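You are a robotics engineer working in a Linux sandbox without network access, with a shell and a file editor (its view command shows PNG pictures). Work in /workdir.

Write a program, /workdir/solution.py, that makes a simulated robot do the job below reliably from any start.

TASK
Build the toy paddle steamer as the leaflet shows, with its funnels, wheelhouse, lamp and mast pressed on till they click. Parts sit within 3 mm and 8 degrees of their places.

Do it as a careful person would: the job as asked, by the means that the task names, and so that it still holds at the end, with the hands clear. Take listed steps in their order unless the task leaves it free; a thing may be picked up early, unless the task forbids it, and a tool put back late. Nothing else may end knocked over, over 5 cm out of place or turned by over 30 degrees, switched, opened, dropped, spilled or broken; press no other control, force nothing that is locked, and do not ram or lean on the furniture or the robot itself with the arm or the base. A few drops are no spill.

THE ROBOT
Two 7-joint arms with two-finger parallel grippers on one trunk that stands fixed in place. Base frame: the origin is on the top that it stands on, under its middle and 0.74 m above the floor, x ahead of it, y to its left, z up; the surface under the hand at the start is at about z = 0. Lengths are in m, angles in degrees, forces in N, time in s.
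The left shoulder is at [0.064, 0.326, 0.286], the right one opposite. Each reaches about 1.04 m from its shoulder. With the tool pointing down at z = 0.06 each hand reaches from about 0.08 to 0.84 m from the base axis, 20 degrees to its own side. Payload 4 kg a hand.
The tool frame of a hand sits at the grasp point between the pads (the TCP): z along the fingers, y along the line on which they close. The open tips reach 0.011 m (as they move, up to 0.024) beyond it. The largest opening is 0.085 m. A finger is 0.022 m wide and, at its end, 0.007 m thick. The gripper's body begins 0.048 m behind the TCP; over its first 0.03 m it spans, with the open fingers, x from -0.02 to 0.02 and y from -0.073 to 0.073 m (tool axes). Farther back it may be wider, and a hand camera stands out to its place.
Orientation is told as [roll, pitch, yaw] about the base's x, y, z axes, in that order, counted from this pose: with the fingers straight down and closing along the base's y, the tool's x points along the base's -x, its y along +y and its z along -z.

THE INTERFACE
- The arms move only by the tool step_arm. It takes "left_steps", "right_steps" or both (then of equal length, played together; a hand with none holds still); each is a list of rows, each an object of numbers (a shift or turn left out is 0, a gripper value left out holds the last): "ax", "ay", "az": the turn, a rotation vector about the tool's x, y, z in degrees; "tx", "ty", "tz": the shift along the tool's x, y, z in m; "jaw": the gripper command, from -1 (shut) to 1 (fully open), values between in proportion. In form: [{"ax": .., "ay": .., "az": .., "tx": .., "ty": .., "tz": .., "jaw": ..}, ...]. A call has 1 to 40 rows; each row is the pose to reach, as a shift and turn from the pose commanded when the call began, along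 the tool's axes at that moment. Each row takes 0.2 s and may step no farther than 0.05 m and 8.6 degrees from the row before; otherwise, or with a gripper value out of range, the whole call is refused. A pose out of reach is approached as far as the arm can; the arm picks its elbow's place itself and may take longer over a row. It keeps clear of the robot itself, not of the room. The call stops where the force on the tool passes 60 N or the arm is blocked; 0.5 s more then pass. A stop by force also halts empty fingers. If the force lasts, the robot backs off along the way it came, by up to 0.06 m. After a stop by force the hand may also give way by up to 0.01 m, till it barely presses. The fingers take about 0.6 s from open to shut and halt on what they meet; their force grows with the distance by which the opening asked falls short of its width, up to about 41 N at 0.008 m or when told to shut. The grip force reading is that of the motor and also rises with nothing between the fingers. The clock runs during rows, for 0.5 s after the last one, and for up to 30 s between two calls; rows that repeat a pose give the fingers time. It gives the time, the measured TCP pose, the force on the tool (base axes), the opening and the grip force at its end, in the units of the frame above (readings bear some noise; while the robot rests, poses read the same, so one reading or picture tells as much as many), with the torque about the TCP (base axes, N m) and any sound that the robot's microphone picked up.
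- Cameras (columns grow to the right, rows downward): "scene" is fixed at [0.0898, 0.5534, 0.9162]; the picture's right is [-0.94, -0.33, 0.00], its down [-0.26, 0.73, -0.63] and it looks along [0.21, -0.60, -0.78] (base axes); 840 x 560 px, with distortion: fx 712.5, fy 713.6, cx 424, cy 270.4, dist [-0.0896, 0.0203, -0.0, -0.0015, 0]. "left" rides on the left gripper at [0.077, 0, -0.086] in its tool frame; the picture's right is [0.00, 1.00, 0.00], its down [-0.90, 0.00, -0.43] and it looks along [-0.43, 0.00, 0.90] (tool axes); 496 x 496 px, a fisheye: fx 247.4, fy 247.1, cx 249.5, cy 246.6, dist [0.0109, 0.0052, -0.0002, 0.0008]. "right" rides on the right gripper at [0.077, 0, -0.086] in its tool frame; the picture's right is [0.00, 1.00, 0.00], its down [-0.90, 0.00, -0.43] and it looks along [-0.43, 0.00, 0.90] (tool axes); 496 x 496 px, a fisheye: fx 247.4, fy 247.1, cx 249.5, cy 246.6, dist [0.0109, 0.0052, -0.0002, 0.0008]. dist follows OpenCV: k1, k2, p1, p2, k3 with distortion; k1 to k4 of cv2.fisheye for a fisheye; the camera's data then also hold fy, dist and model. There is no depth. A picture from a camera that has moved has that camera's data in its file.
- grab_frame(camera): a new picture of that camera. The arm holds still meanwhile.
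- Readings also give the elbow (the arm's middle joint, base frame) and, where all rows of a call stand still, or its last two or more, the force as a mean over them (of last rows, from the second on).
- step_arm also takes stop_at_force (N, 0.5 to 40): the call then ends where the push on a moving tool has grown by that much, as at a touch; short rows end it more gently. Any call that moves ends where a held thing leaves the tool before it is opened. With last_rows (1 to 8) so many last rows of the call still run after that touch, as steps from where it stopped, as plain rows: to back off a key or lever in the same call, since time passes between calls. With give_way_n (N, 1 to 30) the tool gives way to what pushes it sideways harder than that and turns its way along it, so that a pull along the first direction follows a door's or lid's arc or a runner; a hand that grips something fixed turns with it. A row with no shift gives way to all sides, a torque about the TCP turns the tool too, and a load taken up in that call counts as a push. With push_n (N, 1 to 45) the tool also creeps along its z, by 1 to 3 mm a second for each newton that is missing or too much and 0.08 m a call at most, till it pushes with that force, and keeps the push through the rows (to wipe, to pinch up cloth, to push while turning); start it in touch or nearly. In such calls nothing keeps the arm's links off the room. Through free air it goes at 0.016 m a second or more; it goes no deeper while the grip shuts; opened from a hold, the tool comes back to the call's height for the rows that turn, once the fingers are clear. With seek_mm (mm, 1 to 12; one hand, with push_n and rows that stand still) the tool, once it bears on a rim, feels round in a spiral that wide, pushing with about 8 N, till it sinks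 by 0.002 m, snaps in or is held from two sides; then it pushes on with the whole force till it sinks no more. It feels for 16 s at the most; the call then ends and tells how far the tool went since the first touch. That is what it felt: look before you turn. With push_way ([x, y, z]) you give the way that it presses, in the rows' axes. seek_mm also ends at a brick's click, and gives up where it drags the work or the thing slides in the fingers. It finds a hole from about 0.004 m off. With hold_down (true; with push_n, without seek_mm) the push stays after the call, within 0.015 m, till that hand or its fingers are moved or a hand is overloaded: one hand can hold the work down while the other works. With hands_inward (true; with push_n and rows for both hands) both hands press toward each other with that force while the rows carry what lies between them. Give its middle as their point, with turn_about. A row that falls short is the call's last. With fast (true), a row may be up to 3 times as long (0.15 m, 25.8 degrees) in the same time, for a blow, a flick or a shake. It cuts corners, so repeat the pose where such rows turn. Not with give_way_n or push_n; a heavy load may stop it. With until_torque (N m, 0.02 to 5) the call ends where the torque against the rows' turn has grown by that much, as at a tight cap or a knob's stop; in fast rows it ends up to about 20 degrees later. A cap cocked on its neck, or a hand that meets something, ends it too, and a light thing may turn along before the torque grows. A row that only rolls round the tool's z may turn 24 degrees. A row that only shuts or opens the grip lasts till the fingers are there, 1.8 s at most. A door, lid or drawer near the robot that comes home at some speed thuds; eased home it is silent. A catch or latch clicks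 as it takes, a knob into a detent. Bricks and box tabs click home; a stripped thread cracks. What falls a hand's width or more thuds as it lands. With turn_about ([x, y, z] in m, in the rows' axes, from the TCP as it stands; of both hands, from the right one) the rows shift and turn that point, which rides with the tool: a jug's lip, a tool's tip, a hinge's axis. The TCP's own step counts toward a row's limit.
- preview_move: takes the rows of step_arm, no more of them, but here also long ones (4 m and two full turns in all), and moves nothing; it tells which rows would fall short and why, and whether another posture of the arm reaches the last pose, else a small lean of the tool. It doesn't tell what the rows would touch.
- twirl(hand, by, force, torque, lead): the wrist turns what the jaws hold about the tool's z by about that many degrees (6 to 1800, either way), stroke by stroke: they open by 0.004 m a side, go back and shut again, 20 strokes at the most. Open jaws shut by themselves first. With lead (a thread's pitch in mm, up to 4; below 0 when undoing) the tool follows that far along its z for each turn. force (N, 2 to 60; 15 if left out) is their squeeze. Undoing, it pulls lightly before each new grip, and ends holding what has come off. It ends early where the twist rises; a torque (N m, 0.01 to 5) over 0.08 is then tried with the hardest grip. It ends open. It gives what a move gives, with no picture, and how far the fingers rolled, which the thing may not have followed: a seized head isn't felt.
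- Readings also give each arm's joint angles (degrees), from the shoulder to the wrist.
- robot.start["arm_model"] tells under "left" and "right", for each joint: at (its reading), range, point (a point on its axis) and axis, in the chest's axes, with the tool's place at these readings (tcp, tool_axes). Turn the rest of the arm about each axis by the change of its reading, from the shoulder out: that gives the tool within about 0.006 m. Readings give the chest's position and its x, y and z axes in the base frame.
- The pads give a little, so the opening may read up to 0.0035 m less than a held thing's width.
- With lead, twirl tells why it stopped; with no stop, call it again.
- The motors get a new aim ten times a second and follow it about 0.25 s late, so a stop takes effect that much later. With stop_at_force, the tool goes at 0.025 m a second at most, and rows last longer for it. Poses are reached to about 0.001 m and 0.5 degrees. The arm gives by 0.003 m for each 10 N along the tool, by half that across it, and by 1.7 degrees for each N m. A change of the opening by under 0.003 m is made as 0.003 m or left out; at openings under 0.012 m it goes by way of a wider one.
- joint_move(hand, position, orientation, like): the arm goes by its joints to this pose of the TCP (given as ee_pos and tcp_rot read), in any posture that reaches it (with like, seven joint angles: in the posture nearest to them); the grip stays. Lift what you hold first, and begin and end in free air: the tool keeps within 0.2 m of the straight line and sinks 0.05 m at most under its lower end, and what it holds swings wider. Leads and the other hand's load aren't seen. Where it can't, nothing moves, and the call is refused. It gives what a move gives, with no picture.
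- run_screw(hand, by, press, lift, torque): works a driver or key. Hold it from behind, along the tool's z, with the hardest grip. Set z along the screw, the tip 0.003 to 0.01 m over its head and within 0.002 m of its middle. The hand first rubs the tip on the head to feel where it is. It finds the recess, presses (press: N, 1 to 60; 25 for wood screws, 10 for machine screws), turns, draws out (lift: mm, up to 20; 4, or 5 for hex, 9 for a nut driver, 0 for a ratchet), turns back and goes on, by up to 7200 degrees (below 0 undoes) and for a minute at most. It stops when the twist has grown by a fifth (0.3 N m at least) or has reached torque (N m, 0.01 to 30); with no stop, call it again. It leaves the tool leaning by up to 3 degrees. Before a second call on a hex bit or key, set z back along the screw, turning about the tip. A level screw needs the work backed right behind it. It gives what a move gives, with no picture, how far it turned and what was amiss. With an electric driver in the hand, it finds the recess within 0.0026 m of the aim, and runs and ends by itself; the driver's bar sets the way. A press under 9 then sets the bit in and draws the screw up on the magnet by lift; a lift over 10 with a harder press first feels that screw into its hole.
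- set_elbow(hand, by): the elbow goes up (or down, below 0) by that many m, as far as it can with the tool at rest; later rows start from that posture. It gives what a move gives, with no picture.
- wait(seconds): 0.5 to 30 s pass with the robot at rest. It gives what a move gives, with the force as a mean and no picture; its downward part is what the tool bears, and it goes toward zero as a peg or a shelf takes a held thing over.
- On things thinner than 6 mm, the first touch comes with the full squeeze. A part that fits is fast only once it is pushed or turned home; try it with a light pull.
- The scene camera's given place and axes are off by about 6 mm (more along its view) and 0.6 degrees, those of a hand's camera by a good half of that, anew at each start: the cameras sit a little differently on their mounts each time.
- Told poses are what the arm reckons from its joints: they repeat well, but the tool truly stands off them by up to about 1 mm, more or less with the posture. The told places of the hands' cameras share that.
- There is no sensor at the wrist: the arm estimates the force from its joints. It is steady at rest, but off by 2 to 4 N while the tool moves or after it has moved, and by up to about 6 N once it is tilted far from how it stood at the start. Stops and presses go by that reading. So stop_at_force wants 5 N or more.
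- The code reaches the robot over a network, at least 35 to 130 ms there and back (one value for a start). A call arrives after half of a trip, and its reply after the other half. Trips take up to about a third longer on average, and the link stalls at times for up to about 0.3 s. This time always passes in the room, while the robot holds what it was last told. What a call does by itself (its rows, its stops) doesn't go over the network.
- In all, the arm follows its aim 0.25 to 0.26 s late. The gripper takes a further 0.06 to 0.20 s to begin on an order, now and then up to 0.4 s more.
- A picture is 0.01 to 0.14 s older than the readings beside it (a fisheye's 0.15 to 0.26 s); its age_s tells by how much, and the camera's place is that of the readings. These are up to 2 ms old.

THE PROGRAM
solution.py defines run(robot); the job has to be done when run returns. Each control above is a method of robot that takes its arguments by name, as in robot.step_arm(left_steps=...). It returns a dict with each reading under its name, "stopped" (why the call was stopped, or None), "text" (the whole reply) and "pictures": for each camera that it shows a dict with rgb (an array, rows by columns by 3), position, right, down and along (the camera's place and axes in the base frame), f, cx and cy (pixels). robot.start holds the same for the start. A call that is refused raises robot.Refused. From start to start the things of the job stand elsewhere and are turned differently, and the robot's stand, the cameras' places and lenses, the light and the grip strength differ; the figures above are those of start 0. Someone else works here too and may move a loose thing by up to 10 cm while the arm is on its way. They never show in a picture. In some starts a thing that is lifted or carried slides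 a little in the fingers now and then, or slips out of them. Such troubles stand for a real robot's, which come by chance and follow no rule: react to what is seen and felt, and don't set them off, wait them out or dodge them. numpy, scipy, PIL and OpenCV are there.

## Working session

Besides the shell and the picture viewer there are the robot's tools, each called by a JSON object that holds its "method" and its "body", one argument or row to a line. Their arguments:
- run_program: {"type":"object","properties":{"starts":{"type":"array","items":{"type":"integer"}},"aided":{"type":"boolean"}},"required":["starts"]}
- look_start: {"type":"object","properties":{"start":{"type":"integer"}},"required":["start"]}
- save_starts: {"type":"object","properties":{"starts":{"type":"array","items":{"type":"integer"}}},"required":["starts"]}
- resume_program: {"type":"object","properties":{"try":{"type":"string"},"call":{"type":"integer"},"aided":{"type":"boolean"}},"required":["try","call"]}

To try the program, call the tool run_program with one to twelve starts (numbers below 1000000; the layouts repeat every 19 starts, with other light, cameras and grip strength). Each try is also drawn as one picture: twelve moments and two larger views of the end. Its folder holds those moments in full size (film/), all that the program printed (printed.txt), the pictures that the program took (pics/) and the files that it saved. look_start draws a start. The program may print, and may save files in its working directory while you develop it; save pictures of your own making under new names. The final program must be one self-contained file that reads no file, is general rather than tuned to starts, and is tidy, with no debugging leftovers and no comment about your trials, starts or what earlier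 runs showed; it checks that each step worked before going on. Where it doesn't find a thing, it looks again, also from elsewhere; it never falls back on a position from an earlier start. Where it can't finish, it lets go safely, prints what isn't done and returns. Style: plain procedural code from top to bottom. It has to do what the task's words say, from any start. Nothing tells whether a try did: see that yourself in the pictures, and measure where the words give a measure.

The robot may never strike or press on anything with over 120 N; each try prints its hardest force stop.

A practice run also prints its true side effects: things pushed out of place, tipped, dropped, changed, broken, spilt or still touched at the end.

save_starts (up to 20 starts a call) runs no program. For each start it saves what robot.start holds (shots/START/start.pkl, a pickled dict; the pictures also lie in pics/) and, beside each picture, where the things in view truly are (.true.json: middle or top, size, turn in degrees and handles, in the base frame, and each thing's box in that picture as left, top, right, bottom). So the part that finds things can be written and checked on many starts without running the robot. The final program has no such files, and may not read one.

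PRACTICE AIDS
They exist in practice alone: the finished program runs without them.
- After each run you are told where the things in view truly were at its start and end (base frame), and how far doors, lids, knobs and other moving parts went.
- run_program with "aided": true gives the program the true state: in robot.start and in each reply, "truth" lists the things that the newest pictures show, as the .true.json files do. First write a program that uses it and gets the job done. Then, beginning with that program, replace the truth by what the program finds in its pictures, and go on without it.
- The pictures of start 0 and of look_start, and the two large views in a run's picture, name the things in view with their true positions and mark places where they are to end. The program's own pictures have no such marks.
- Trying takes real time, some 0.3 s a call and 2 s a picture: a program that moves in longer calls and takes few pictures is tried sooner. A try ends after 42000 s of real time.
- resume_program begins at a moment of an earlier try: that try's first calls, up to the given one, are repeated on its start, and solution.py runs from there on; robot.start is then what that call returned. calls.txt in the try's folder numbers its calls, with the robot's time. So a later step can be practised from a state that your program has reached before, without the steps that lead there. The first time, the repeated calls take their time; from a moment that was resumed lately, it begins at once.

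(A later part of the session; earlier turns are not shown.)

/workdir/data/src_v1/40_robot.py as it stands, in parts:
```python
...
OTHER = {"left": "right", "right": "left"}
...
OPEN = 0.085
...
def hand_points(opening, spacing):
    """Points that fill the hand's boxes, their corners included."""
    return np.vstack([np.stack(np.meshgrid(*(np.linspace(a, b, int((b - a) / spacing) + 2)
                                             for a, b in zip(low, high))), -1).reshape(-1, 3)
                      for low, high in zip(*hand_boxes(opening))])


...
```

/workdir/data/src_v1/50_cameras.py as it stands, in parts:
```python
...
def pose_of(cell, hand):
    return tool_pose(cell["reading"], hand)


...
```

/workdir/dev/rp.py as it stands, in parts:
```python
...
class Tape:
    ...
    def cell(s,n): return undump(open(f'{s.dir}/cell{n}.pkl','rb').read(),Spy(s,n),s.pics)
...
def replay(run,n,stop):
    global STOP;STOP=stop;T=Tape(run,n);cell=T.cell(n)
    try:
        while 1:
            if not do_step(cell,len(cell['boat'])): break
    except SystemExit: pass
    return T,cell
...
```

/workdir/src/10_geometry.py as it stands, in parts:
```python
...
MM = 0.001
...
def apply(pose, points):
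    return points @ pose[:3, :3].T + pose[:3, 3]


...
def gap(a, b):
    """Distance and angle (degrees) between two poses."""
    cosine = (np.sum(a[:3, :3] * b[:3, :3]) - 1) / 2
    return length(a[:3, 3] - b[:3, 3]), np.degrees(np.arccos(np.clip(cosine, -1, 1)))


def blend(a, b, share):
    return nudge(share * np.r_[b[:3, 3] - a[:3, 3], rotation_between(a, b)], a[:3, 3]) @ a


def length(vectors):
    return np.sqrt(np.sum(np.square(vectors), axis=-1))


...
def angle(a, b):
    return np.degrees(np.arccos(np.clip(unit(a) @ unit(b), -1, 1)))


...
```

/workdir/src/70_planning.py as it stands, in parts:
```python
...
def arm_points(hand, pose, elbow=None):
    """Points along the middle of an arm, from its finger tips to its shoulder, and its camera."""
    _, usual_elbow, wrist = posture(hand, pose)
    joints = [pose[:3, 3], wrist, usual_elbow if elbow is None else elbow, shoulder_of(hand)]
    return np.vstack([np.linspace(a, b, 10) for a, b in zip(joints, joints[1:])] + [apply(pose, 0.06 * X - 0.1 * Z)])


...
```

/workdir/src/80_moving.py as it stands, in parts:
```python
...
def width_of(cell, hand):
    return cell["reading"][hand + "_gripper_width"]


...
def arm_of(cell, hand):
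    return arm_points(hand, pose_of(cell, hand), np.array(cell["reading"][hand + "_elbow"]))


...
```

```bash
cd /workdir && cat src/90_building.py
```

```text
# ---------------------------------------------------------------- taking a part and setting it down

def holding(cell, thing):
    return "hand" in thing and abs(width_of(cell, thing["hand"]) - thing["width"]) < 6 * MM


def plan_step(cell, thing, step):
    """How to take a part: for its place on the boat if that can be done well, else to lay it handier first."""
    choices = [(goals_of(cell, step), 7.5, True)] + [(goals, 7.5, False) for goals in handy_lies(cell, thing)]
    for goals, budget, direct in choices + [(goals, 18, direct) for goals, _, direct in choices]:
        plan = None if thing.get("laid", 0) > 1 and not direct else plan_move(cell, thing, goals, budget)
        if plan:
            return dict(plan, direct=direct)
    return None


def hover_over(cell, thing, step):
    """Bring a hand over a part till a close picture bears the plan out. Gives that plan, or None."""
    plan = plan_step(cell, thing, step)
    if not plan:
        hand = "left" if centre_of(thing)[1] > 0 else "right"
        park(cell, OTHER[hand])
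        view = look_across(cell, hand, cloud_of([thing])[::20], [])
        plan = plan_step(cell, thing, step) if look_closely(cell, thing, view) else None
    for _ in range(5):
        if not plan:
            forget(cell, thing)
            break
        hand, pick = plan["hand"], plan["pick"]
        height = cloud_of([thing])[:, 2].max() - pick[2, 3] + 45 * MM
        if not travel(cell, hand, shift(height * Z) @ pick, plan["width"] + 2 * plan["play"]):
            start_afresh(cell, hand, pick)
            break
        view = look(cell, hand)
        if not look_closely(cell, thing, view):
            break
        check_neighbours(cell, thing, view)
        plan = plan_step(cell, thing, step)
        if plan and plan["hand"] == hand and np.all(np.less(gap(plan["pick"], pick), (10 * MM, 20))):
            return dict(plan, height=height)
    return None


def take(cell, thing, plan):
    """Go down to a part, grip it and lift it a little. True if it is in the hand."""
    hand, pick, opening = plan["hand"], plan["pick"], plan["width"] + 2 * plan["play"]
    move(cell, hand, [shift((plan["height"] - 10 * MM) * Z) @ pick] * 2, opening=opening)
    move(cell, hand, [pick], 5 * MM, stop_at_force=8)
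    if gap(pose_of(cell, hand), pick)[0] < 2.5 * MM:
        set_fingers(cell, hand, plan["width"] - 10 * MM)
        thing.update(hand=hand, width=plan["width"], pick=pick)
        if holding(cell, thing):
            rise(cell, hand, 25 * MM, step=10 * MM)
            return holding(cell, thing)
        del thing["hand"]
    cell["failures"].append((hand, pick))
    thing["views"] = []
    set_fingers(cell, hand, opening)
    rise(cell, hand, plan["height"])
    return False


def let_go(cell, thing):
    hand = thing.pop("hand")
    thing["views"] = []
    set_fingers(cell, hand, max(thing["width"], width_of(cell, hand)) + 2 * RELEASE)
    rise(cell, hand, 50 * MM, step=15 * MM)


def measure_in_hand(cell, thing, landmarks):
    """Find how a held part sits in the fingers, and where the boat is, from both hands. False if it does not show."""
    hand, skin = thing["hand"], shape_of(thing["kind"])["skin"]
    views = [look(cell, hand)]
    points = np.vstack([apply(thing["pose"], skin[::len(skin) // 40]), landmarks])
    views.append(look_across(cell, OTHER[hand], points, [views[0]["told"][:3, 3]]))
    if not holding(cell, thing):
        return False
    pads, others, tries = pose_of(cell, hand) @ shift(0, 0, tip_reach(thing["width"]) - 5 * MM), without(cell, thing), []
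    for x, z, tilt in product((0, -6, 6), (0, -6, 6), (0, -14, 14)):
        slid = dict(thing, pose=motion(pads, np.array([x * MM, 0, z * MM, 0, np.radians(tilt), 0])) @ thing["pose"])
        fit(others, views, [freedom([slid], pads, (3, 1, 3), (1, 5, 3))], (8, 5, 3, 2))
        slid["score"] = presence(others, views, slid)
        tries.append((slid["score"] - min(0.12, np.divide(gap(slid["pose"], thing["pose"]), (0.08, 200)).sum()), slid))
    thing.update(max(tries, key=lambda entry: entry[0])[1])
    fit(cell, views, boat_freedoms(cell), (8, 5, 3))
    fit(cell, views, boat_freedoms(cell) + [freedom([thing], pads, (2, 0.7, 2), (0.7, 3, 2))], (3, 2, 2))
    return thing["score"] > 0.25


def set_down(cell, thing):
    """Lay a held part on a free spot of the board, or else back where it was taken."""
    hand = thing["hand"]
    releases = [best_release(cell, thing, goals) for goals in handy_lies(cell, thing)]
    for pose in [pose for pose, cost in releases if cost < 14] + [thing["pick"]]:
        if holding(cell, thing) and travel(cell, hand, shift(20 * MM * Z) @ pose):
            move(cell, hand, [shift(4 * MM * Z) @ pose, shift(MM * Z) @ pose, shift(-2 * MM * Z) @ pose], 3 * MM,
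                 stop_at_force=6)
            break
    let_go(cell, thing)
    thing.update(pose=settle(cell, thing["kind"], thing["pose"]), laid=thing.get("laid", 0) + 1)


# ---------------------------------------------------------------- putting a part on the boat

def line_up(cell, thing, step):
    """Hold a part just over its peg, measure both in the same pictures, and give the tool pose that seats it."""
    hand, kind, depth = thing["hand"], thing["kind"], STEPS[step][4]
    above = shift(((depth + 7) * MM + 0.08 * shape_of(kind)["radius"]) * Z)
    seated = None
    for _ in range(5):
        if seated is None:
            seated, cost = best_release(cell, thing, goals_of(cell, step))
            if cost == np.inf or not holding(cell, thing):
                break
            if not travel(cell, hand, above @ seated):
                if holding(cell, thing):
                    start_afresh(cell, hand, seated)
                seated = None
                continue
        if not measure_in_hand(cell, thing, apply(place_of(cell, step), circle(20, depth, sides=12) * MM)):
            break
        goal = nearest_twin(kind, place_of(cell, step), thing["pose"])
        seated, cost = best_release(cell, thing, [goal])
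        if cost == np.inf:
            seated = None
        elif np.all(np.less(gap(above @ goal, thing["pose"]), (4 * MM, 3))):
            return seated
        else:
            move(cell, hand, [above @ seated])
    return None


def lower_onto_peg(cell, hand, seated, depth):
    """Let a held part down gently. Gives how far short of its seat it was stopped."""
    if move(cell, hand, [shift((depth + over) * MM * Z) @ seated for over in (5, -4)], 2 * MM, stop_at_force=7):
        move(cell, hand, [shift(over * MM * Z) @ seated for over in (3, 1, -1)], 4 * MM, stop_at_force=7)
    return pose_of(cell, hand)[2, 3] - seated[2, 3]


def press(cell, hand):
    """Push straight down, harder and harder, till there is a click."""
    for force in (30, 45):
        if not cell["clicked"]:
            move(cell, hand, [pose_of(cell, hand)] * 6, push_n=force, push_way=(-pose_of(cell, hand)[2, :3]).tolist())
    return cell["clicked"]


def press_with_fingertips(cell, thing):
    """Press a part that stands on its peg home with the shut fingers."""
    top = apply(thing["pose"], shape_of(thing["kind"])["corners"][:, 2].max() * Z)
    site = site_of(cell, thing, [thing["pose"]])
    poses = [shift(top + tip_reach(0) * Z) @ turn(Z, yaw) @ DOWN for yaw in range(0, 360, 30)]
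    hand, pose = min(product(HANDS, poses), key=lambda choice: strain(*choice) + 6 * failed_at(cell, *choice)
                     + min(9, crowding(cell, site, choice[1], 0, np.zeros((1, 3)), 0)[0]))
    if travel(cell, hand, shift(12 * MM * Z) @ pose, 0):
        cell["clicked"] = False
        move(cell, hand, [shift(-2 * MM * Z) @ pose], 2 * MM, stop_at_force=7)
        thing.update(clicked=press(cell, hand), pressed=thing.get("pressed", 0) + 1)
        rise(cell, hand, 30 * MM)
    else:
        start_afresh(cell, hand, pose)


def true_up(cell, hand, step):
    """The decks can swivel a little on their posts. Steer them back onto the hull's middle line by a part at the bow."""
    for _ in range(3):
        fit(cell, [look(cell, either) for either in HANDS], boat_freedoms(cell))
        hull = cell["boat"][0]["pose"]
        aside = (inverse(hull) @ place_of(cell, step))[1, 3]
        if not 0.8 * MM < abs(aside) < 5 * MM:
            break
        move(cell, hand, [shift(-aside * hull[:3, 1]) @ cell["aims"][hand]], MM)


def inspect(cell, thing, step, views):
    """Measure where a part sits that was let go over its peg. False if it does not show there."""
    place, others = nearest_twin(thing["kind"], place_of(cell, step), thing["pose"]), without(cell, thing)
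    tries = [dict(thing, pose=pose, views=views) for pose in (place, thing["pose"])]
    for found, bonus in zip(tries, (0.05, 0)):
        fit(others, views, boat_freedoms(cell) + [freedom([found], found["pose"], 2, (1.5, 1.5, 5))])
        found["score"] = presence(others, views, found) + bonus
    thing.update(max(tries, key=SCORE))
    return thing["score"] > 0.35


def fit_part(cell, thing, step):
    """Put a held part over its peg, press it if it clicks, let go and look. It stays in the hand if it won't go on."""
    hand, (_, _, _, _, depth, clicks) = thing["hand"], STEPS[step]
    for attempt, (x, y) in enumerate(((0, 0), (0, 0), (0.9, 0.5), (-0.9, 0.5), (0, -1))):
        seated = line_up(cell, thing, step)
        if seated is None:
            return
        cell["clicked"] = False
        short = lower_onto_peg(cell, hand, shift(x * MM, y * MM, 0) @ seated, depth) / MM
        if not holding(cell, thing):
            return
        if short < (min(depth - 3, 5) if clicks else 2.5) or (attempt > 1 and short < depth - 4):
            thing["clicked"] = clicks and press(cell, hand)
            if thing["kind"] in ("mast", "flag"):
                true_up(cell, hand, step)
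            let_go(cell, thing)
            if not inspect(cell, thing, step, [look(cell, either) for either in HANDS]) and not thing["clicked"]:
                forget(cell, thing)
            return
        rise(cell, hand, (depth + 6 - short) * MM, step=6 * MM)


def do_step(cell, step):
    """Get a step's part into its place, whatever happens to it on the way. True if it is there."""
    kind, _, _, _, depth, clicks = STEPS[step]
    cell["failures"], surveys = [], 0
    for _ in range(14):
        thing = min(loose_parts(cell, [kind]), key=lambda thing: gap(thing["pose"], place_of(cell, step))[0],
                    default=None)
        if not thing:
            surveys += 1
            if surveys > 4:
                break
            survey_again(cell, 0.03 * turn(Z, 100 * surveys)[:3, 0] + 0.01 * Z)
        elif thing.get("clicked") or (in_place(cell, thing, step) and (not clicks or thing.get("pressed"))):
            add_to_boat(cell, thing, step)
            return True
        elif clicks and in_place(cell, thing, step, (depth - 3) * MM):
            press_with_fingertips(cell, thing)
        else:
            plan = hover_over(cell, thing, step)
            if plan and take(cell, thing, plan) and plan["direct"]:
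                fit_part(cell, thing, step)
            if holding(cell, thing):
                set_down(cell, thing)
            elif "hand" in thing:
                let_go(cell, thing)
                forget(cell, thing)
    return False


def new_cell(robot):
    fixtures = [{"kind": "arm base", "pose": shift(shoulder_of(hand) * [1, 1, 0]), "halo": 8 * MM} for hand in HANDS]
    return {"robot": robot, "reading": robot.start, "board": None, "boat": {}, "failures": [], "clicked": False,
            "things": fixtures + [{"kind": "trunk", "pose": np.eye(4), "halo": 8 * MM}],
            "aims": {hand: tool_pose(robot.start, hand) for hand in HANDS},
            "greys": {}, "lenses": {}, "mounts": {hand: np.eye(4) for hand in HANDS}, "slack": 4}


def run(robot):
    cell = new_cell(robot)
    if survey(cell, 0 * Z) or survey(cell, 0.03 * (Z - X)):
        for step in range(len(cell["boat"]), len(STEPS)):
            if not do_step(cell, step):
                break
    for hand in HANDS:
        park(cell, hand)
    missing = [kind for step, (kind, *_) in enumerate(STEPS) if step not in cell["boat"]]
    print("Not fitted: " + ", ".join(missing) if missing else "The steamer is built.")
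```

```bash
cd /workdir && cat dev/wrap.py dev/mk.py dev/ev.py dev/rp.py dev/ed.py dev/lib.py; ls runs; du -sh runs; df -h /workdir | tail -1; free -m; nproc
```

```text
# ======== development wrapper
import time,pickle,base64,io,sys,traceback
np.set_printoptions(precision=1,suppress=True,linewidth=200)
T0=time.time()
def say(*a): print(*a,flush=True)
class Spy:
    def __init__(s,r,n=0): s.r=r;s.n=n;s.start=r.start;s.Refused=r.Refused;s.rec={}
    def __getattr__(s,name):
        def f(**k):
            try: out=getattr(s.r,name)(**k)
            except s.Refused as e:
                s.n+=1;s.rec[s.n]=(name,str(e));say('   ',s.n,name,'REFUSED',str(e)[:200]);raise
            s.n+=1;s.rec[s.n]=(name,dict(out,pictures={c:{a:b for a,b in p.items() if a!='rgb'} for c,p in out.get('pictures',{}).items()}))
            if name=='grab_frame' or (name=='wait' and not out.get('heard')): return out
            h=k.get('hand') or ('left' if 'left_steps' in k else 'right');rows=k.get(h+'_steps',[])
            if name=='preview_move': say('   ',s.n,out['text'][:200]);return out
            P=tool_pose(out,h);fr=[x.name for x in traceback.extract_stack()[:-1] if x.name not in('move','<lambda>','w')][-1]
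            extra={a:str(b)[:110] for a,b in out.items() if not a.startswith(('left_','right_','left joints','right joints','chest','text','clock','pictures','truth','stopped in')) and b is not None}
            say('   ',s.n,f"{out['clock']:.0f}s/{time.time()-T0:.0f}",h[0],fr,len(rows),P[:3,3]*1e3,'F',np.round(out[h+'_wrist_force']),f"w{out[h+'_gripper_width']*1e3:.1f}",f"el{length(posture(h,P)[1]-out[h+'_elbow'])*1e3:.0f}",*([extra] if extra else []))
            return out
        return f
class Pk(pickle.Pickler):
    def persistent_id(s,o):
        if isinstance(o,Spy): return 'robot'
        if isinstance(o,dict) and 'rgb' in o and 'told' in o: return {k:v for k,v in o.items() if k not in('rgb','maps')}
def dump(o,f):
    with open(f,'wb') as g: Pk(g).dump(o)
def undump(data,robot,pics=None):
    class U(pickle.Unpickler):
        def persistent_load(s,p):
            if p=='robot': return robot
            im=cv2.imread(pics[p['call']]) if pics and p['call'] in pics else None
            return dict(p,maps={},rgb=cv2.GaussianBlur(im[...,::-1].astype(np.float32),(0,0),0.6) if im is not None else None)
    cell=U(io.BytesIO(data)).load()
    for t in cell['things']:
        if 'views' in t: t['views']=[v for v in t['views'] if v['rgb'] is not None]
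    return cell
def after(name,g,before=None):
    if name not in globals(): return
    f=globals()[name]
    def w(*a,**k):
        st=before(*a,**k) if before else time.process_time();out=f(*a,**k);g(st,out,*a,**k);return out
    globals()[name]=w
def rel(a,b): d=inverse(a)@b;return f"{d[:3,3]*1e3} {np.degrees(rotation_between(np.eye(4),d))}"
after('look',lambda st,out,cell,h:out.update(call=cell['robot'].n))
after('plan_move',lambda st,p,cell,t,*a,**k:say('  plan',t['kind'],p and (round(float(p['cost']),2),p['hand'],p['play'],round(angle(p['pick'][:3,2],-Z)),round(angle(p['place'][:3,2],-Z))),f'{time.process_time()-st:.1f}s'))
after('look_closely',lambda st,ok,cell,t,*a,**k:say('  close',cell['robot'].n,ok,round(t['score'],2),centre_of(t)*1e3,'moved',rel(st,nearest_twin(t['kind'],t['pose'],st))),lambda cell,t,*a,**k:t['pose'])
def _off(cell,t):
    n=cell.get('step',0)
    return 'off '+rel(nearest_twin(t['kind'],place_of(cell,n),t['pose']),t['pose']) if n and t['kind']==STEPS[n][0] else ''
after('measure_in_hand',lambda st,ok,cell,t,*a,**k:say('  held',ok,round(t['score'],2),'hull',rel(st[0],cell['boat'][0]['pose']),'slid',rel(st[2],t['pose']@inverse(st[1])@st[2]),_off(cell,t)),lambda cell,t,*a,**k:(cell['boat'][0]['pose'],t['pose'],pose_of(cell,t['hand'])@shift(0,0,.018)))
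after('inspect',lambda st,ok,cell,t,step,*a,**k:say('  seen',t['kind'],ok,in_place(cell,t,step),round(t['score'],2),'hull',rel(st,cell['boat'][0]['pose']),_off(dict(cell,step=step),t)),lambda cell,*a,**k:cell['boat'][0]['pose'])
after('lower_onto_peg',lambda st,out,*a,**k:say(f'  short {out*1e3:.1f}'))
for _n in ('forget','set_down','press_with_fingertips'): after(_n,lambda *a,**k:None,lambda cell,t,*a,_n=_n,**k:say('  !'+_n,t['kind']))
for _n in ('survey_again','start_afresh'): after(_n,lambda *a,**k:None,lambda *a,_n=_n,**k:say('  !'+_n))
after('find_missing',lambda st,out,cell,*a,**k:say('  found',f'{time.process_time()-st[1]:.0f}s','; '.join(f"{t['kind']} {t['score']:.2f} {np.round(centre_of(t)*1e3).astype(int)} {angle(t['pose'][:3,2],Z):.0f}" for t in cell['things'] if not among(t,st[0]))),lambda cell,*a,**k:(list(cell['things']),time.process_time()))
after('true_up',lambda st,out,cell,h,step:say('  aside',(inverse(cell['boat'][0]['pose'])@place_of(cell,step))[:2,3]*1e3,'yaws',[round(float(heading(cell['boat'][i]['pose'][:3,0])),1) for i in (0,2,4)]))
def _step(cell,step,*a,**k):
    cell['step']=step;say('STEP',step,STEPS[step][0],'call',cell['robot'].n)
    if not OFFLINE: dump(cell,f"cell{cell['robot'].n}.pkl");pickle.dump(cell['robot'].rec,open('rec.pkl','wb'))
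    if step>=UNTIL: raise SystemExit
after('do_step',lambda *a,**k:None,_step)
_run,_survey=run,survey
def survey(cell,*a):
    if not STATE: return _survey(cell,*a)
    cell.update(undump(base64.b64decode(STATE),cell['robot'],PICS),reading=cell['reading'],aims=cell['aims'])
    exec(PATCH)
    return True
def run(robot):
    spy=Spy(robot,CALL)
    if not OFFLINE: pickle.dump({k:v for k,v in robot.start.items() if k!='pictures'},open('start.pkl','wb'))
    try: _run(spy)
    except SystemExit: pass
    finally:
        if not OFFLINE: pickle.dump(spy.rec,open('rec.pkl','wb'))
PATCH='';OFFLINE=False;PICS=None
# mk.py [until] [run call] : dev build ; mk.py final : clean build
import sys,glob,base64
a=sys.argv[1:];s=''.join(open(f).read() for f in sorted(glob.glob('/workdir/src/*.py'))).rstrip()+'\n'
if a!=['final']:
    s+=open('/workdir/dev/wrap.py').read()+f"UNTIL={a[0] if a else 99}\n"
    s+=f"CALL={a[2]};STATE={base64.b64encode(open(f'/workdir/runs/{a[1]}/cell{a[2]}.pkl','rb').read())!r}\n" if len(a)>1 else "CALL=0;STATE=None\n"
compile(s,'s','exec');open('/workdir/solution.py','w').write(s)
# ev.py <run glob> : the unusual events of runs
import sys,glob,re
num=lambda s:[float(x) for x in re.findall(r'-?\d+\.?\d*',s)]
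for d in sorted(sum((glob.glob('/workdir/runs/'+a) for a in sys.argv[1:]),[]),key=lambda d:int(d.split('start')[-1])):
    L=open(d+'/printed.txt').read().split('\n');step='';call='';out=[];s=int(d.split('start')[-1])
    for l in L:
        e=None;l=re.sub(r' +',' ',l);l=re.sub(r"'stops so far': '[^']*',? ?",'',l).replace(' {}','').replace('out of reach, approached as far as the arm can','SHORT')
        if l.startswith('STEP'): step=' '.join(l.split()[1:-2]);continue
        m=re.match(r' (\d+) (\d+)s/(\d+) (\w) (\w+)',l)
        if m:
            call=m[1];T=m[2]+'s/'+m[3]
            if '{' in l and not (m[5]=='press' and l.endswith("{'heard': 'snap'}")) and not (m[5] in('lower_onto_peg','set_down') and 'force on the tool changed' in l and 'heard' not in l):
                e=m[5]+' '+re.sub(r"[{}']|stopped in row \d+ ?(of \d+)?:?",'',l[l.index('{'):])[:75]
            elif m[5]=='press' and 'snap' not in l: e='press silent '+l[l.index('F'):]
        elif l.startswith(' !'): e=l.strip()
        elif l.startswith(' plan'): e=None
        elif l.startswith(' close'):
            v=num(l[l.index('moved'):])
            if 'False' in l or max(map(abs,v[:3]))>3.5 or max(map(abs,v[3:]))>8: e=l.strip()
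        elif l.startswith(' held'):
            v=num(l[l.index('slid'):]);h=num(l[l.index('hull'):])
            if 'False' in l or max(map(abs,v[:3]))>3 or max(map(abs,v[3:6]))>5 or max(map(abs,h[:2]))>2.5 or num(l)[0]<.45: e=l.strip()[:l.index('hull')]+str(h[:2])+l[l.index('slid')-1:].split(' off')[0]
        elif l.startswith(' short'): e=l.strip() if num(l)[0]>3.5 else None
        elif l.startswith(' seen'): e=re.sub('hull.*off','off',l.strip()) if 'False' in l or num(l)[0]<.5 else None
        elif l.startswith(' found'): e=l.strip()[:150] if step else None
        elif l.strip(): e=l.strip()[:170]
        if e: out.append(f'  [{step}] {call} {e}')
    print('==',d.split('/')[-1],'layout',s%19,T);print('\n'.join(out[:26]+(['  ...']+out[-2:] if len(out)>28 else out[26:])))
exec(open('/workdir/dev/lib.py').read());exec(open('/workdir/dev/wrap.py').read());OFFLINE=True;UNTIL=99;time.sleep=lambda s:0
class Refused(Exception): pass
class Tape:
    Refused=Refused
    def __init__(s,run,n=0):
        s.dir=glob.glob(f'/workdir/runs/{run}')[0];s.rec=pickle.load(open(s.dir+'/rec.pkl','rb'));s.n=n;s.start=s.reading(n)
        s.pics=dict(zip(sorted(k for k in s.rec if s.rec[k][0]=='grab_frame')[::-1],sorted(glob.glob(s.dir+'/pics/*.png'),key=lambda f:int(f.split('/')[-1].split('_')[0]))[::-1]))
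    def reading(s,n):
        for k in range(n,0,-1):
            if k in s.rec and not isinstance(s.rec[k][1],str) and 'clock' in s.rec[k][1] and 'left_ee_pos' in s.rec[k][1]: return s.rec[k][1]
        return pickle.load(open(s.dir+'/start.pkl','rb'))
    def reply(s,n):
        out=s.rec[n][1]
        if isinstance(out,str): raise Refused(out)
        return dict(out,pictures={c:dict(p,rgb=cv2.imread(s.pics[n])[...,::-1]) for c,p in out['pictures'].items()})
    def view(s,n):
        (h,p),=s.reply(n)['pictures'].items();return dict(view_of(p,h,s.reading(n)),call=n)
    def cell(s,n): return undump(open(f'{s.dir}/cell{n}.pkl','rb').read(),Spy(s,n),s.pics)
    def __getattr__(s,name):
        def f(**k):
            s.n+=1
            if s.n not in s.rec or s.rec[s.n][0]!=name or s.n>STOP: print('tape ends',s.n,name);raise SystemExit
            return s.reply(s.n)
        return f
STOP=9999
def replay(run,n,stop):
    global STOP;STOP=stop;T=Tape(run,n);cell=T.cell(n)
    try:
        while 1:
            if not do_step(cell,len(cell['boat'])): break
    except SystemExit: pass
    return T,cell
def pic(cell,v,t,half=None,n=400,things=None,c=None):
    cam=v.get('camera',camera_of(cell,v))
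    return zoom(v,cam,centre_of(t) if c is None else c,half or shape_of(t['kind'])['radius']*1.3,n,v.get('call',''),[edge_points(v,cam,q,cell['things']+[t]) for q in ([t] if things is None else things)])
def raw(v): return np.clip(v['rgb']*1.15,0,255).astype('uint8')
import re
def sub(f,*pairs):
    import glob;f=glob.glob('/workdir/src/'+f+'*')[0] if len(f)<4 else f
    s=open(f).read()
    for a,b in zip(pairs[::2],pairs[1::2]):
        assert a in s,(f,a)
        s=s.replace(a,b)
    open(f,'w').write(s)
def func(name,new):
    import glob
    f=[f for f in glob.glob('/workdir/src/*.py') if '\ndef '+name+'(' in open(f).read()];assert len(f)==1,(name,f);f=f[0]
    s=open(f).read();a=s.index('\ndef '+name+'(')+1;m=re.search(r'\n\n\n|\n*\Z',s[a:])
    open(f,'w').write(s[:a]+new.strip('\n')+s[a+m.start():] if new else s[:a]+s[a+m.end():])
import time,glob,sys,pickle,json
sys.path.insert(0,'/workdir/dev')
for f in sorted(glob.glob('/workdir/src/*.py')): exec(compile(open(f).read(),f,'exec'))
from show import sheet
np.set_printoptions(precision=2,suppress=True,linewidth=190)
NAMES={'paddle wheel axle':'axle','main deck':'main deck','boat saloon':'saloon','upper deck':'upper deck','funnel top':'funnel top','wheelhouse roof':'roof','lifeboat':'lifeboat','lifebuoy ring':'ring','cargo barrel':'barrel','boat flag':'flag','boat funnel':'funnel','boat wheelhouse':'wheelhouse','boat lamp':'lamp','boat mast':'mast'}
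def truth(s):
    seen={}
    for c in ('scene','left','right'):
        for t in json.load(open(f'/workdir/shots/{s}/pics/000_{c}.true.json'))['things']:
            if t['name'] in NAMES: seen[(t['name'],tuple(t['centre']))]=t
    out=[]
    for t in seen.values():
        k=NAMES[t['name']]
        if k=='ring': k='orange ring' if t['centre'][1]>0 else 'white ring'
        out.append(dict(t,kind=k))
    return out
def survey_views(s):
    return [view_of(p,p['cam'],p['reading']) for p in pickle.load(open(f'/workdir/data/survey{s}.pkl','rb'))]
def zoom(view,camera,t,half,n=300,label='',pts=None,gain=1.25):
    o=camera[:3,3];a=unit(t-o);r=np.cross(a,Z)
    r=unit(r) if length(r)>.15 else unit(camera[:3,0]-a*(a@camera[:3,0]));d=np.cross(a,r)
    u,v=np.meshgrid(np.linspace(-half,half,n),np.linspace(-half,half,n))
    im=np.clip(sample(view['rgb'],project(view,camera,t+u[...,None]*r+v[...,None]*d),cv2.INTER_CUBIC)*gain,0,255).astype(np.uint8)
    for P,col in zip(pts or [],[(0,255,255),(255,0,255),(0,255,0),(255,255,0)]*9):
        q=P-o;D=length(t-o)
        for x,y in zip((q@r/(q@a)*D/half+1)*(n-1)/2,(q@d/(q@a)*D/half+1)*(n-1)/2):
            if 0<=x<n-1 and 0<=y<n-1: im[int(x*0+y+.5),int(x+.5)]=col;im[int(y+.5),int(x+.5)-1]=col
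    cv2.putText(im,str(label),(3,12),0,0.42,(0,0,0),3);cv2.putText(im,str(label),(3,12),0,0.42,(255,255,255),1)
    return im
def edge_points(view,camera,thing,things):
    sh=shape_of(thing['kind']);ch=facing_edges(sh,apply(inverse(thing['pose']),camera[:3,3]))
    P=apply(thing['pose'],sh['points'][ch]);return P[in_sight(view,camera,P,things)]
def the(cell,kind): return next((t for t in cell['things'] if t['kind']==kind),None)
002_start1
003_start0
004_start0
005_start0
005_start4
005_start6
006_start0
007_start1
007_start10
007_start11
007_start12
007_start13
007_start14
007_start2
007_start3
007_start5
007_start7
007_start8
007_start9
008_start15
008_start16
008_start17
008_start18
009_start0
010_start0
011_start0
012_start0
013_start0
014_start0
015_start0
016_start100
016_start101
016_start102
016_start103
016_start104
016_start105
016_start106
016_start107
016_start96
016_start97
016_start98
016_start99
907M	runs
/dev/vda        252G  2.7G   79G   4% /
               total        used        free      shared  buff/cache   available
Mem:            3984         341        3648          13         220        3642
Swap:              0           0           0
2
```

```bash
cd /workdir && sed -i "s/'truth','stopped in'/'truth','stopped in','head pan','stops so far'/" dev/wrap.py && grep -v '^$' runs/016_start98/printed.txt | sed 's/  */ /g' | awk '/STEP 7/,0' | cut -c1-260 | head -90
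```

```text
STEP 7 funnel top call 227
 plan funnel top (2.05, 'right', 0.006, 23, 22) 2.5s
 228 502s/1615 l park 19 [380.6 472.4 239. ] F [-1. -3. 1.] w28.3 el65
 229 506s/1619 r travel 14 [ 239.8 -244.3 65.8] F [1. 0. 0.] w37.2 el5
 close 231 True 0.63 [ 239.7 -245.7 15. ] moved [-0.1 -0.5 -0. ] [ 0. -0. 0.]
 plan funnel top (1.61, 'right', 0.006, 22, 22) 1.8s
 232 519s/1661 r take 2 [ 241. -244.7 56.3] F [0. 1. 1.] w37.2 el3
 233 520s/1662 r take 4 [ 240.7 -244.9 38.4] F [-1. -1. 1.] w37.2 el3
 234 522s/1665 r set_fingers 1 [ 241. -244.7 38.5] F [ 0. -0. 2.] w25.2 el3
 235 523s/1667 r rise 3 [ 241.1 -244.6 63.4] F [-1. -0. -3.] w25.2 el3
 236 526s/1674 r travel 14 [357.6 18.3 176.2] F [-1. -0. 1.] w25.2 el9
 239 532s/1688 l look_across 20 [281.9 173.1 190.2] F [-1. -0. 1.] w85.1 el12
 held True 0.86 hull [-0.5 -1.3 -0. ] [-0. -0. 0.1] slid [-0.2 0.1 1.1] [-0. -0.5 0.2] off [ 1.2 -1.1 16.4] [-0.2 0.5 -0. ]
 242 537s/1698 r lower_onto_peg 7 [355.6 18.2 164.6] F [ 1. -1. -0.] w25.2 el9
 243 538s/1702 r lower_onto_peg 3 [355.6 18.2 160.2] F [-0. -0. 4.] w25.2 el9
 short 0.2
 244 539s/1705 r set_fingers 1 [355.6 18.3 159.1] F [-0. -1. 1.] w30.0 el9
 245 540s/1707 r rise 4 [355.8 18.2 209.7] F [-1. -2. -0.] w30.0 el9
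 seen funnel top True True 1.14 hull [-0. -0.1 -0. ] [ 0. 0. -0.] off [0.7 0.5 0.5] [-0.1 -0.4 -0. ]
STEP 8 funnel top call 249
 plan funnel top (1.75, 'left', 0.006, 7, 8) 3.1s
 250 550s/1723 l travel 14 [363.7 328.5 65.1] F [-1. -2. 2.] w37.5 el122
 close 252 True 0.38 [361.2 328.6 15.8] moved [-0.6 0.1 0.8] [ 1.3 -1.7 -0. ]
 plan funnel top (1.31, 'left', 0.006, 7, 8) 2.1s
 253 562s/1747 l take 2 [362.6 327.4 56.8] F [-2. -1. 0.] w37.5 el121
 254 563s/1748 l take 4 [362.6 327.8 37.4] F [-2. -1. 4.] w37.5 el117
 255 564s/1750 l set_fingers 1 [362.7 327.8 37.3] F [-2. -1. 2.] w26.0 el118
 256 566s/1751 l rise 3 [362.4 328.3 61.5] F [-3. -3. 2.] w26.0 el119
 257 567s/1755 l raise_elbow 0 [363.1 327.9 62.1] F [-4. -0. 0.] w26.0 el57
 258 572s/1763 r park 18 [ 378.1 -472.7 239.2] F [ 1. 0. -0.] w30.0 el23
 259 576s/1770 l travel 17 [356.3 -29.5 173.6] F [-2. -1. 1.] w26.0 el20
 262 582s/1782 r look_across 30 [ 307.4 -163.8 219.1] F [-1. -1. -0.] w85.1 el1 {'stopped': 'stopped in row 24 (right hand): the force on the tool passed its limit at 63 N (the readings are from after th', 'stops so far': '1, the hardest at 63 N'}
 held True 0.34 hull [-0.6 0.9 -0. ] [-0. -0. 0.1] slid [-71. 19.6 -11.8] [ 0.8 -2.7 5.3] off [70.3 -9.4 37.7] [-1.1 -2.2 -0. ]
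 265 585s/1790 l line_up 1 [306.5 20.5 196. ] F [-3. 1. -0.] w26.0 el11 {'stops so far': '1, the hardest at 63 N'}
 268 588s/1796 r look_across 12 [ 348.8 -143.5 215.6] F [-5. -8. -2.] w85.1 el17 {'right hand out of reach, approached as far as the arm can': 'row 4 (row 4: the arm would meet the other arm; short by 0.01 m and 3.0 degrees)', 'stops so far': '1, the hardest a
 held True 0.79 hull [0.2 0.1 0. ] [ 0. -0. -0.1] slid [-2. -0.4 3.8] [-1. -3.6 -1.3] off [73.7 -8. 35.3] [-2.4 -5.8 0. ]
 271 591s/1805 l line_up 2 [332.1 -2.1 190.5] F [-12. 13. 6.] w26.0 el9 {'left hand out of reach, approached as far as the arm can': 'row 2 (row 2: the arm would meet the other arm; short by 0.033 m and 4.0 degrees)', 'stops so far': '1, the hardest at 63 N'}
 274 594s/1811 r look_across 10 [ 356.1 -147.8 212.9] F [ 2. -9. -5.] w85.1 el18 {'right hand out of reach, approached as far as the arm can': 'row 2 (row 2: the arm would meet the other arm; short by 0.017 m and 5.0 degrees)', 'stops so far': '1, the hardest 
 held True 0.73 hull [ 0. -0.2 0. ] [-0. -0. 0.] slid [-0. -2.1 -1.6] [-1.1 1.8 -1. ] off [35.1 -4.5 29.3] [1.6 1.4 0. ]
 277 597s/1821 l line_up 1 [335.1 -3.8 190.6] F [-3. 6. 5.] w26.0 el10 {'left hand out of reach, approached as far as the arm can': 'row 1 (row 1: the arm would meet the other arm; short by 0.042 m and 3.0 degrees)', 'stops so far': '1, the hardest at 63 N'}
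 280 602s/1831 r look_across 16 [ 423.1 -151.3 168.2] F [-1. 1. 1.] w85.1 el142 {'stops so far': '1, the hardest at 63 N'}
 held True 0.56 hull [ 0.2 -0. -0. ] [ 0. -0. 0.1] slid [ 1.2 -1.6 2. ] [-0.3 -1.6 1.2] off [33.9 -5.1 27.4] [ 1.2 -0.1 0. ]
 283 605s/1838 l line_up 1 [356.6 -32.2 171.4] F [-2. -0. 1.] w25.2 el14 {'stops so far': '1, the hardest at 63 N'}
 286 611s/1853 r look_across 20 [ 329.8 -100.8 190.4] F [-1. 1. 0.] w85.1 el222 {'stopped': 'stopped in row 11 (left hand): the force on the tool passed its limit at 68 N (the readings are from after the', 'stops so far': '2, the hardest at 68 N'}
 held False 0.0 hull [-0.1 0.1 -0. ] [-0. -0. -0.] slid [-96.3 33.9 -15. ] [-0.9 -7.6 4. ] off [101.4 -10.2 42.5] [ -3.7 -10.1 0. ]
 !set_down funnel top
 289 616s/1866 r park 14 [ 380.2 -471.3 258.1] F [-2. -0. -1.] w85.1 el67 {'stops so far': '2, the hardest at 68 N'}
 290 619s/1871 l travel 18 [259.4 -51.8 156.4] F [-2. -1. 1.] w15.7 el10 {'stopped': 'stopped in row 11 (left hand): the held thing left the tool; the commanded pose is now the measured one', 'heard': 'thud', 'stops so far': '2, the hardest at 68 N'}
 291 620s/1873 l set_fingers 1 [259.4 -51.7 156.3] F [-2. -1. 1.] w30.5 el9 {'stops so far': '2, the hardest at 68 N'}
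 292 622s/1874 l rise 4 [259.7 -51.7 206.4] F [-2. -1. -1.] w30.5 el10 {'stops so far': '2, the hardest at 68 N'}
 plan funnel top (2.02, 'right', 0.006, 7, 7) 13.3s
 293 640s/1905 l park 19 [380.1 472.1 239.8] F [-1. -1. 1.] w30.5 el29 {'stops so far': '2, the hardest at 68 N'}
 294 646s/1912 r travel 28 [259.9 -43. 63.9] F [-2. -1. -0.] w37.5 el94 {'stops so far': '2, the hardest at 68 N'}
 !forget funnel top
 close 296 False 0.0 [258.5 -41.4 15.1] moved [ 0. -0. -0.] [ 0. -0. -0.]
 !survey_again
 297 658s/1932 l travel 22 [534.3 369.3 269.9] F [-2. -1. 1.] w84.8 el1 {'stops so far': '2, the hardest at 68 N'}
 300 661s/1940 l travel 10 [354.5 330. 230.3] F [-2. -0. 0.] w84.8 el6 {'stops so far': '2, the hardest at 68 N'}
 303 665s/1945 l travel 8 [244.3 249.5 210.8] F [-0. -0. 1.] w84.8 el11 {'stops so far': '2, the hardest at 68 N'}
 306 670s/1953 r park 18 [ 379.7 -472.5 240.5] F [-1. -0. -0.] w37.5 el8 {'stops so far': '2, the hardest at 68 N'}
 307 673s/1955 l travel 10 [325. 79.2 199.7] F [-4. -1. -1.] w84.8 el30 {'stops so far': '2, the hardest at 68 N'}
 310 678s/1962 l travel 16 [314.3 109.4 199.9] F [-1. -2. 0.] w84.8 el5 {'stops so far': '2, the hardest at 68 N'}
 313 683s/1968 l travel 17 [324.8 79.3 199.9] F [-0. -0. 1.] w84.8 el20 {'stops so far': '2, the hardest at 68 N'}
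 316 693s/1981 r travel 38 [ 534.8 -310. 269.8] F [-1. -3. -1.] w85.1 el140 {'stops so far': '2, the hardest at 68 N'}
 319 696s/1987 r raise_elbow 0 [ 534.7 -310.1 269.9] F [ 1. -2. 1.] w85.1 el58 {'stops so far': '2, the hardest at 68 N'}
 320 699s/1990 r travel 10 [ 353.5 -270.3 229.7] F [-0. -2. 1.] w85.1 el24 {'stops so far': '2, the hardest at 68 N'}
 323 702s/1996 r travel 8 [ 244.7 -190.8 209.6] F [-1. 0. 0.] w85.1 el47 {'stops so far': '2, the hardest at 68 N'}
 326 707s/2002 l park 15 [380.4 472.9 239.6] F [-1. -0. 2.] w84.8 el51 {'stops so far': '2, the hardest at 68 N'}
 327 710s/2007 r travel 10 [325.4 -20.2 199.4] F [-2. -2. 1.] w85.1 el85 {'stops so far': '2, the hardest at 68 N'}
 330 715s/2015 r travel 16 [314.4 -50.6 199.8] F [-0. -1. -1.] w85.1 el37 {'stops so far': '2, the hardest at 68 N'}
 333 720s/2023 r travel 17 [324.7 -20.8 199.9] F [-2. -1. -0.] w85.1 el2 {'stops so far': '2, the hardest at 68 N'}
 !forget wheelhouse
 !forget mast
 found 690s wheelhouse 0.78 [590 245 15] 90; mast 0.75 [ 455 -280 50] 0
 !survey_again
```

```bash
cd /workdir && grep -v '^$' runs/016_start106/printed.txt | sed 's/  */ /g' | awk '/STEP 9/,0' | cut -c1-260 | head -60
```

```text
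STEP 9 wheelhouse call 222
 plan wheelhouse (4.24, 'right', 0.006, 7, 83) 0.3s
 223 490s/1521 l park 29 [380.3 472.1 241.2] F [ 1. -1. -2.] w85.0 el44
 224 493s/1524 r travel 14 [348.6 209.4 83.9] F [ 1. -0. 1.] w45.6 el51
 close 226 True 1.13 [346.6 210.3 24. ] moved [ 0. -0.4 -0. ] [-0.1 0. -0. ]
 plan wheelhouse (3.74, 'right', 0.006, 7, 83) 0.1s
 227 499s/1540 r take 2 [348.1 208.7 73.2] F [ 0. -0. 1.] w45.6 el51
 228 501s/1542 r take 6 [348.1 209. 44.9] F [-0. 0. 0.] w45.6 el52
 229 502s/1544 r set_fingers 1 [348. 208.9 44.6] F [-0. 0. 0.] w33.9 el52
 230 503s/1546 r rise 3 [348.3 208.9 70.3] F [-1. -0. -2.] w33.9 el52
 231 508s/1555 r travel 19 [305.1 -82.7 129.2] F [-2. -2. 2.] w33.9 el99
 234 513s/1566 l look_across 16 [402. 82.1 160.3] F [ 1. -2. -3.] w85.0 el29
 held True 1.24 hull [-0.5 0.2 -0. ] [-0. 0. -0.6] slid [-0.4 0. 0.7] [0.8 0.7 0.8] off [ 0.1 0.1 16.2] [-0.6 -0.6 -0.7]
 237 518s/1578 r lower_onto_peg 8 [304.7 -82. 116.1] F [-2. -1. 1.] w33.9 el100
 238 519s/1583 r lower_onto_peg 3 [304.5 -81.7 114.8] F [-2. -2. 8.] w33.9 el103
 short 1.7
 239 521s/1592 r press 6 [303.5 -82. 113.4] F [-1. -5. 29.] w33.9 el103
 240 522s/1603 r press 6 [303.1 -81.6 111. ] F [ 2. -5. 43.] w33.9 el108 {'heard': 'snap'}
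 241 524s/1613 r set_fingers 1 [302. -81.4 105.5] F [-2. -8. 32.] w39.8 el106
 242 525s/1618 r rise 4 [302.4 -80.1 139.8] F [-1. -0. -0.] w39.4 el103
 seen wheelhouse True True 1.29 hull [-0.2 -0. 0. ] [-0. 0. 0.3] off [-0.2 -0.2 0.7] [-0.4 -1.3 -0. ]
STEP 10 roof call 246
 plan roof (2.19, 'left', 0.006, 8, 7) 6.6s
 247 538s/1649 l travel 12 [480.1 272.9 63.4] F [ 2. -1. -2.] w51.9 el113
 close 249 True 0.97 [467.7 272.5 9.4] moved [-0.8 0.3 -0.4] [ 0.6 -0.5 -0. ]
 plan roof (1.72, 'left', 0.006, 8, 7) 3.6s
 250 545s/1664 l take 2 [479. 272.6 54.1] F [ 1. -1. -2.] w51.9 el112
 251 546s/1666 l take 6 [479.2 272.8 27.8] F [ 1. -1. -1.] w51.9 el113
 252 547s/1667 l set_fingers 1 [479.2 272.8 28. ] F [ 1. -0. -1.] w40.2 el111
 253 548s/1669 l rise 3 [479.2 272.8 53.6] F [ 0. -0. -2.] w40.2 el111
 254 550s/1672 l raise_elbow 0 [479.3 273. 53.2] F [ 0. -0. -2.] w40.2 el50
 255 557s/1682 r park 32 [ 379.3 -472.6 240.7] F [-0. 1. -0.] w39.4 el9
 256 561s/1690 l travel 18 [307.4 -65.8 172.4] F [ 2. -2. -0.] w40.2 el6
 259 566s/1701 r look_across 16 [ 260.8 -157.8 210. ] F [-4. 2. -1.] w85.0 el20 {'stopped': 'stopped in row 14 (right hand): the force on the tool passed its limit at 71 N (the readings are from after th', 'stops so far': '1, the hardest at 71 N'}
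 held False 0.0 hull [-1.2 -0.6 -0. ] [ 0. 0. -0.1] slid [-69.1 13.2 -14.2] [ 3.9 -2.4 7.3] off [-67.3 -19.5 32.8] [ 4.5 2.3 -0. ]
 !set_down roof
 262 574s/1716 r park 25 [ 382. -473.7 250.9] F [-2. 1. -1.] w85.0 el2 {'stops so far': '1, the hardest at 71 N'}
 263 577s/1731 l travel 15 [ 297. -196.9 49.6] F [ 1. -1. -1.] w40.2 el7 {'heard': 'pop', 'stops so far': '1, the hardest at 71 N'}
 264 582s/1751 l travel 23 [478.7 273.2 46.3] F [ 0. -1. -2.] w40.2 el40 {'stops so far': '1, the hardest at 71 N'}
 265 584s/1760 l set_down 8 [478.8 272. 29.8] F [ 1. -1. -2.] w40.2 el39 {'stopped': 'stopped in row 8 (left hand): the force on the tool changed by as much as was asked; the commanded pose now li', 'stops so far': '1, the hardest at 71 N'}
 266 586s/1765 l set_fingers 1 [478.8 272. 29.7] F [ 1. -1. -2.] w45.6 el39 {'stops so far': '1, the hardest at 71 N'}
 267 587s/1770 l rise 4 [479.4 272. 80.7] F [ 1. -1. -2.] w46.0 el38 {'stops so far': '1, the hardest at 71 N'}
 plan roof (1.72, 'left', 0.006, 9, 7) 4.0s
 268 593s/1779 l travel 4 [479.5 272.3 64.3] F [ 2. -2. -1.] w51.9 el36 {'stops so far': '1, the hardest at 71 N'}
 close 270 True 0.98 [465.7 271.9 6.8] moved [-0.9 0.4 -3.5] [ 0.4 1.8 -0. ]
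 plan roof (2.21, 'left', 0.006, 11, 7) 6.1s
 271 602s/1803 l take 2 [477.1 273.1 52.6] F [ 1. -1. 0.] w51.9 el36 {'stops so far': '1, the hardest at 71 N'}
 272 604s/1805 l take 6 [476.8 272.3 26.9] F [ 2. -2. -2.] w51.5 el36 {'stops so far': '1, the hardest at 71 N'}
 273 605s/1808 l set_fingers 1 [476.7 272.4 26.9] F [ 2. -2. -2.] w40.2 el36 {'stops so far': '1, the hardest at 71 N'}
 274 606s/1811 l rise 3 [477. 272.5 51.6] F [ 2. -1. -2.] w40.2 el36 {'stops so far': '1, the hardest at 71 N'}
 275 610s/1819 l travel 18 [305.5 -63.4 173.6] F [ 1. 0. -1.] w40.2 el28 {'stops so far': '1, the hardest at 71 N'}
 278 618s/1833 r look_across 29 [ 446.9 -158.1 187.9] F [-0. -0. 1.] w85.0 el17 {'stops so far': '1, the hardest at 71 N'}
 held True 1.16 hull [ 1.3 -1. -0. ] [-0. -0. 0.9] slid [ 1.8 -0.2 -3.5] [0.1 3.7 0.1] off [ 0.9 0.1 30.6] [-0.1 -3.9 -0. ]
 281 621s/1841 l line_up 1 [305.9 -64. 169.4] F [ 1. -0. -1.] w40.2 el26 {'stops so far': '1, the hardest at 71 N'}
 284 624s/1849 r look_across 7 [ 379.6 -277.6 223.3] F [-0. 1. -0.] w85.0 el23 {'stops so far': '1, the hardest at 71 N'}
 held True 1.16 hull [0.1 0. 0. ] [-0. -0. -0.1] slid [ 0.4 -0.2 0.3] [0.2 0.3 0. ] off [-0. 0.4 26.7] [ 0.1 -0.1 -0. ]
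 287 629s/1861 l lower_onto_peg 7 [306.3 -64.6 156.2] F [ 1. -0. -1.] w40.2 el27 {'stops so far': '1, the hardest at 71 N'}
 288 631s/1864 l lower_onto_peg 5 [306.2 -64.9 143. ] F [ 2. -1. 2.] w40.2 el28 {'stops so far': '1, the hardest at 71 N'}
 short 0.3
 289 632s/1868 l set_fingers 1 [306. -64.4 142. ] F [ 2. -1. 0.] w45.6 el28 {'stops so far': '1, the hardest at 71 N'}
```

```bash
cd /workdir && cat > /tmp/a.py <<'E'
exec(open('/workdir/dev/rp.py').read())
from scipy.spatial import cKDTree
_mv=move
def move(cell,hand,corners,*a,**k):
    n=cell['robot'].n+1
    if n in WATCH:
        o=OTHER[hand];P=hand_points(round(width_of(cell,o),3),6*MM);tr=cKDTree(apply(pose_of(cell,o),P));Q=hand_points(OPEN,6*MM)
        poses=[]
        for a_,b in zip([cell["aims"][hand]] + corners, corners):
            count = int(np.max(np.divide(gap(a_, b), (45*MM, 8)))) + 1
            poses += [blend(a_, b, (i + 1) / count) for i in range(count)]
        for i,p in enumerate(poses):
            d,j=tr.query(apply(p,Q));m=d.argmin()
            A,B=arm_points(hand,p),arm_of(cell,o);D=length(A[:,None]-B);ia,ib=np.unravel_index(D.argmin(),D.shape)
            print(i+1,p[:3,3]*1e3,round(angle(p[:3,2],-Z)),'hand gap',round(d.min()*1e3),Q[m]*1e3,P[j[m]]*1e3,'apart',round(D.min()*1e3),ia,ib)
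    return _mv(cell,hand,corners,*a,**k)
WATCH=[262];T,c=replay('016_start98',249,262)
print(T.rec[262][1]['text'])
WATCH=[259];T,c=replay('016_start106',246,259)
E
OMP_NUM_THREADS=1 python /tmp/a.py 2>&1 | sed 's/  */ /g' | cut -c1-600 | grep -v '^ 2[0-9][0-9] '
```

```text
STEP 8 funnel top call 249
 plan funnel top (1.75, 'left', 0.006, 7, 8) 3.0s
tape ends 250 step_arm
Traceback (most recent call last):
 File "/tmp/a.py", line 18, in <module>
 print(T.rec[262][1]['text'])
 ~~~~~^^^^^
KeyError: 262
```

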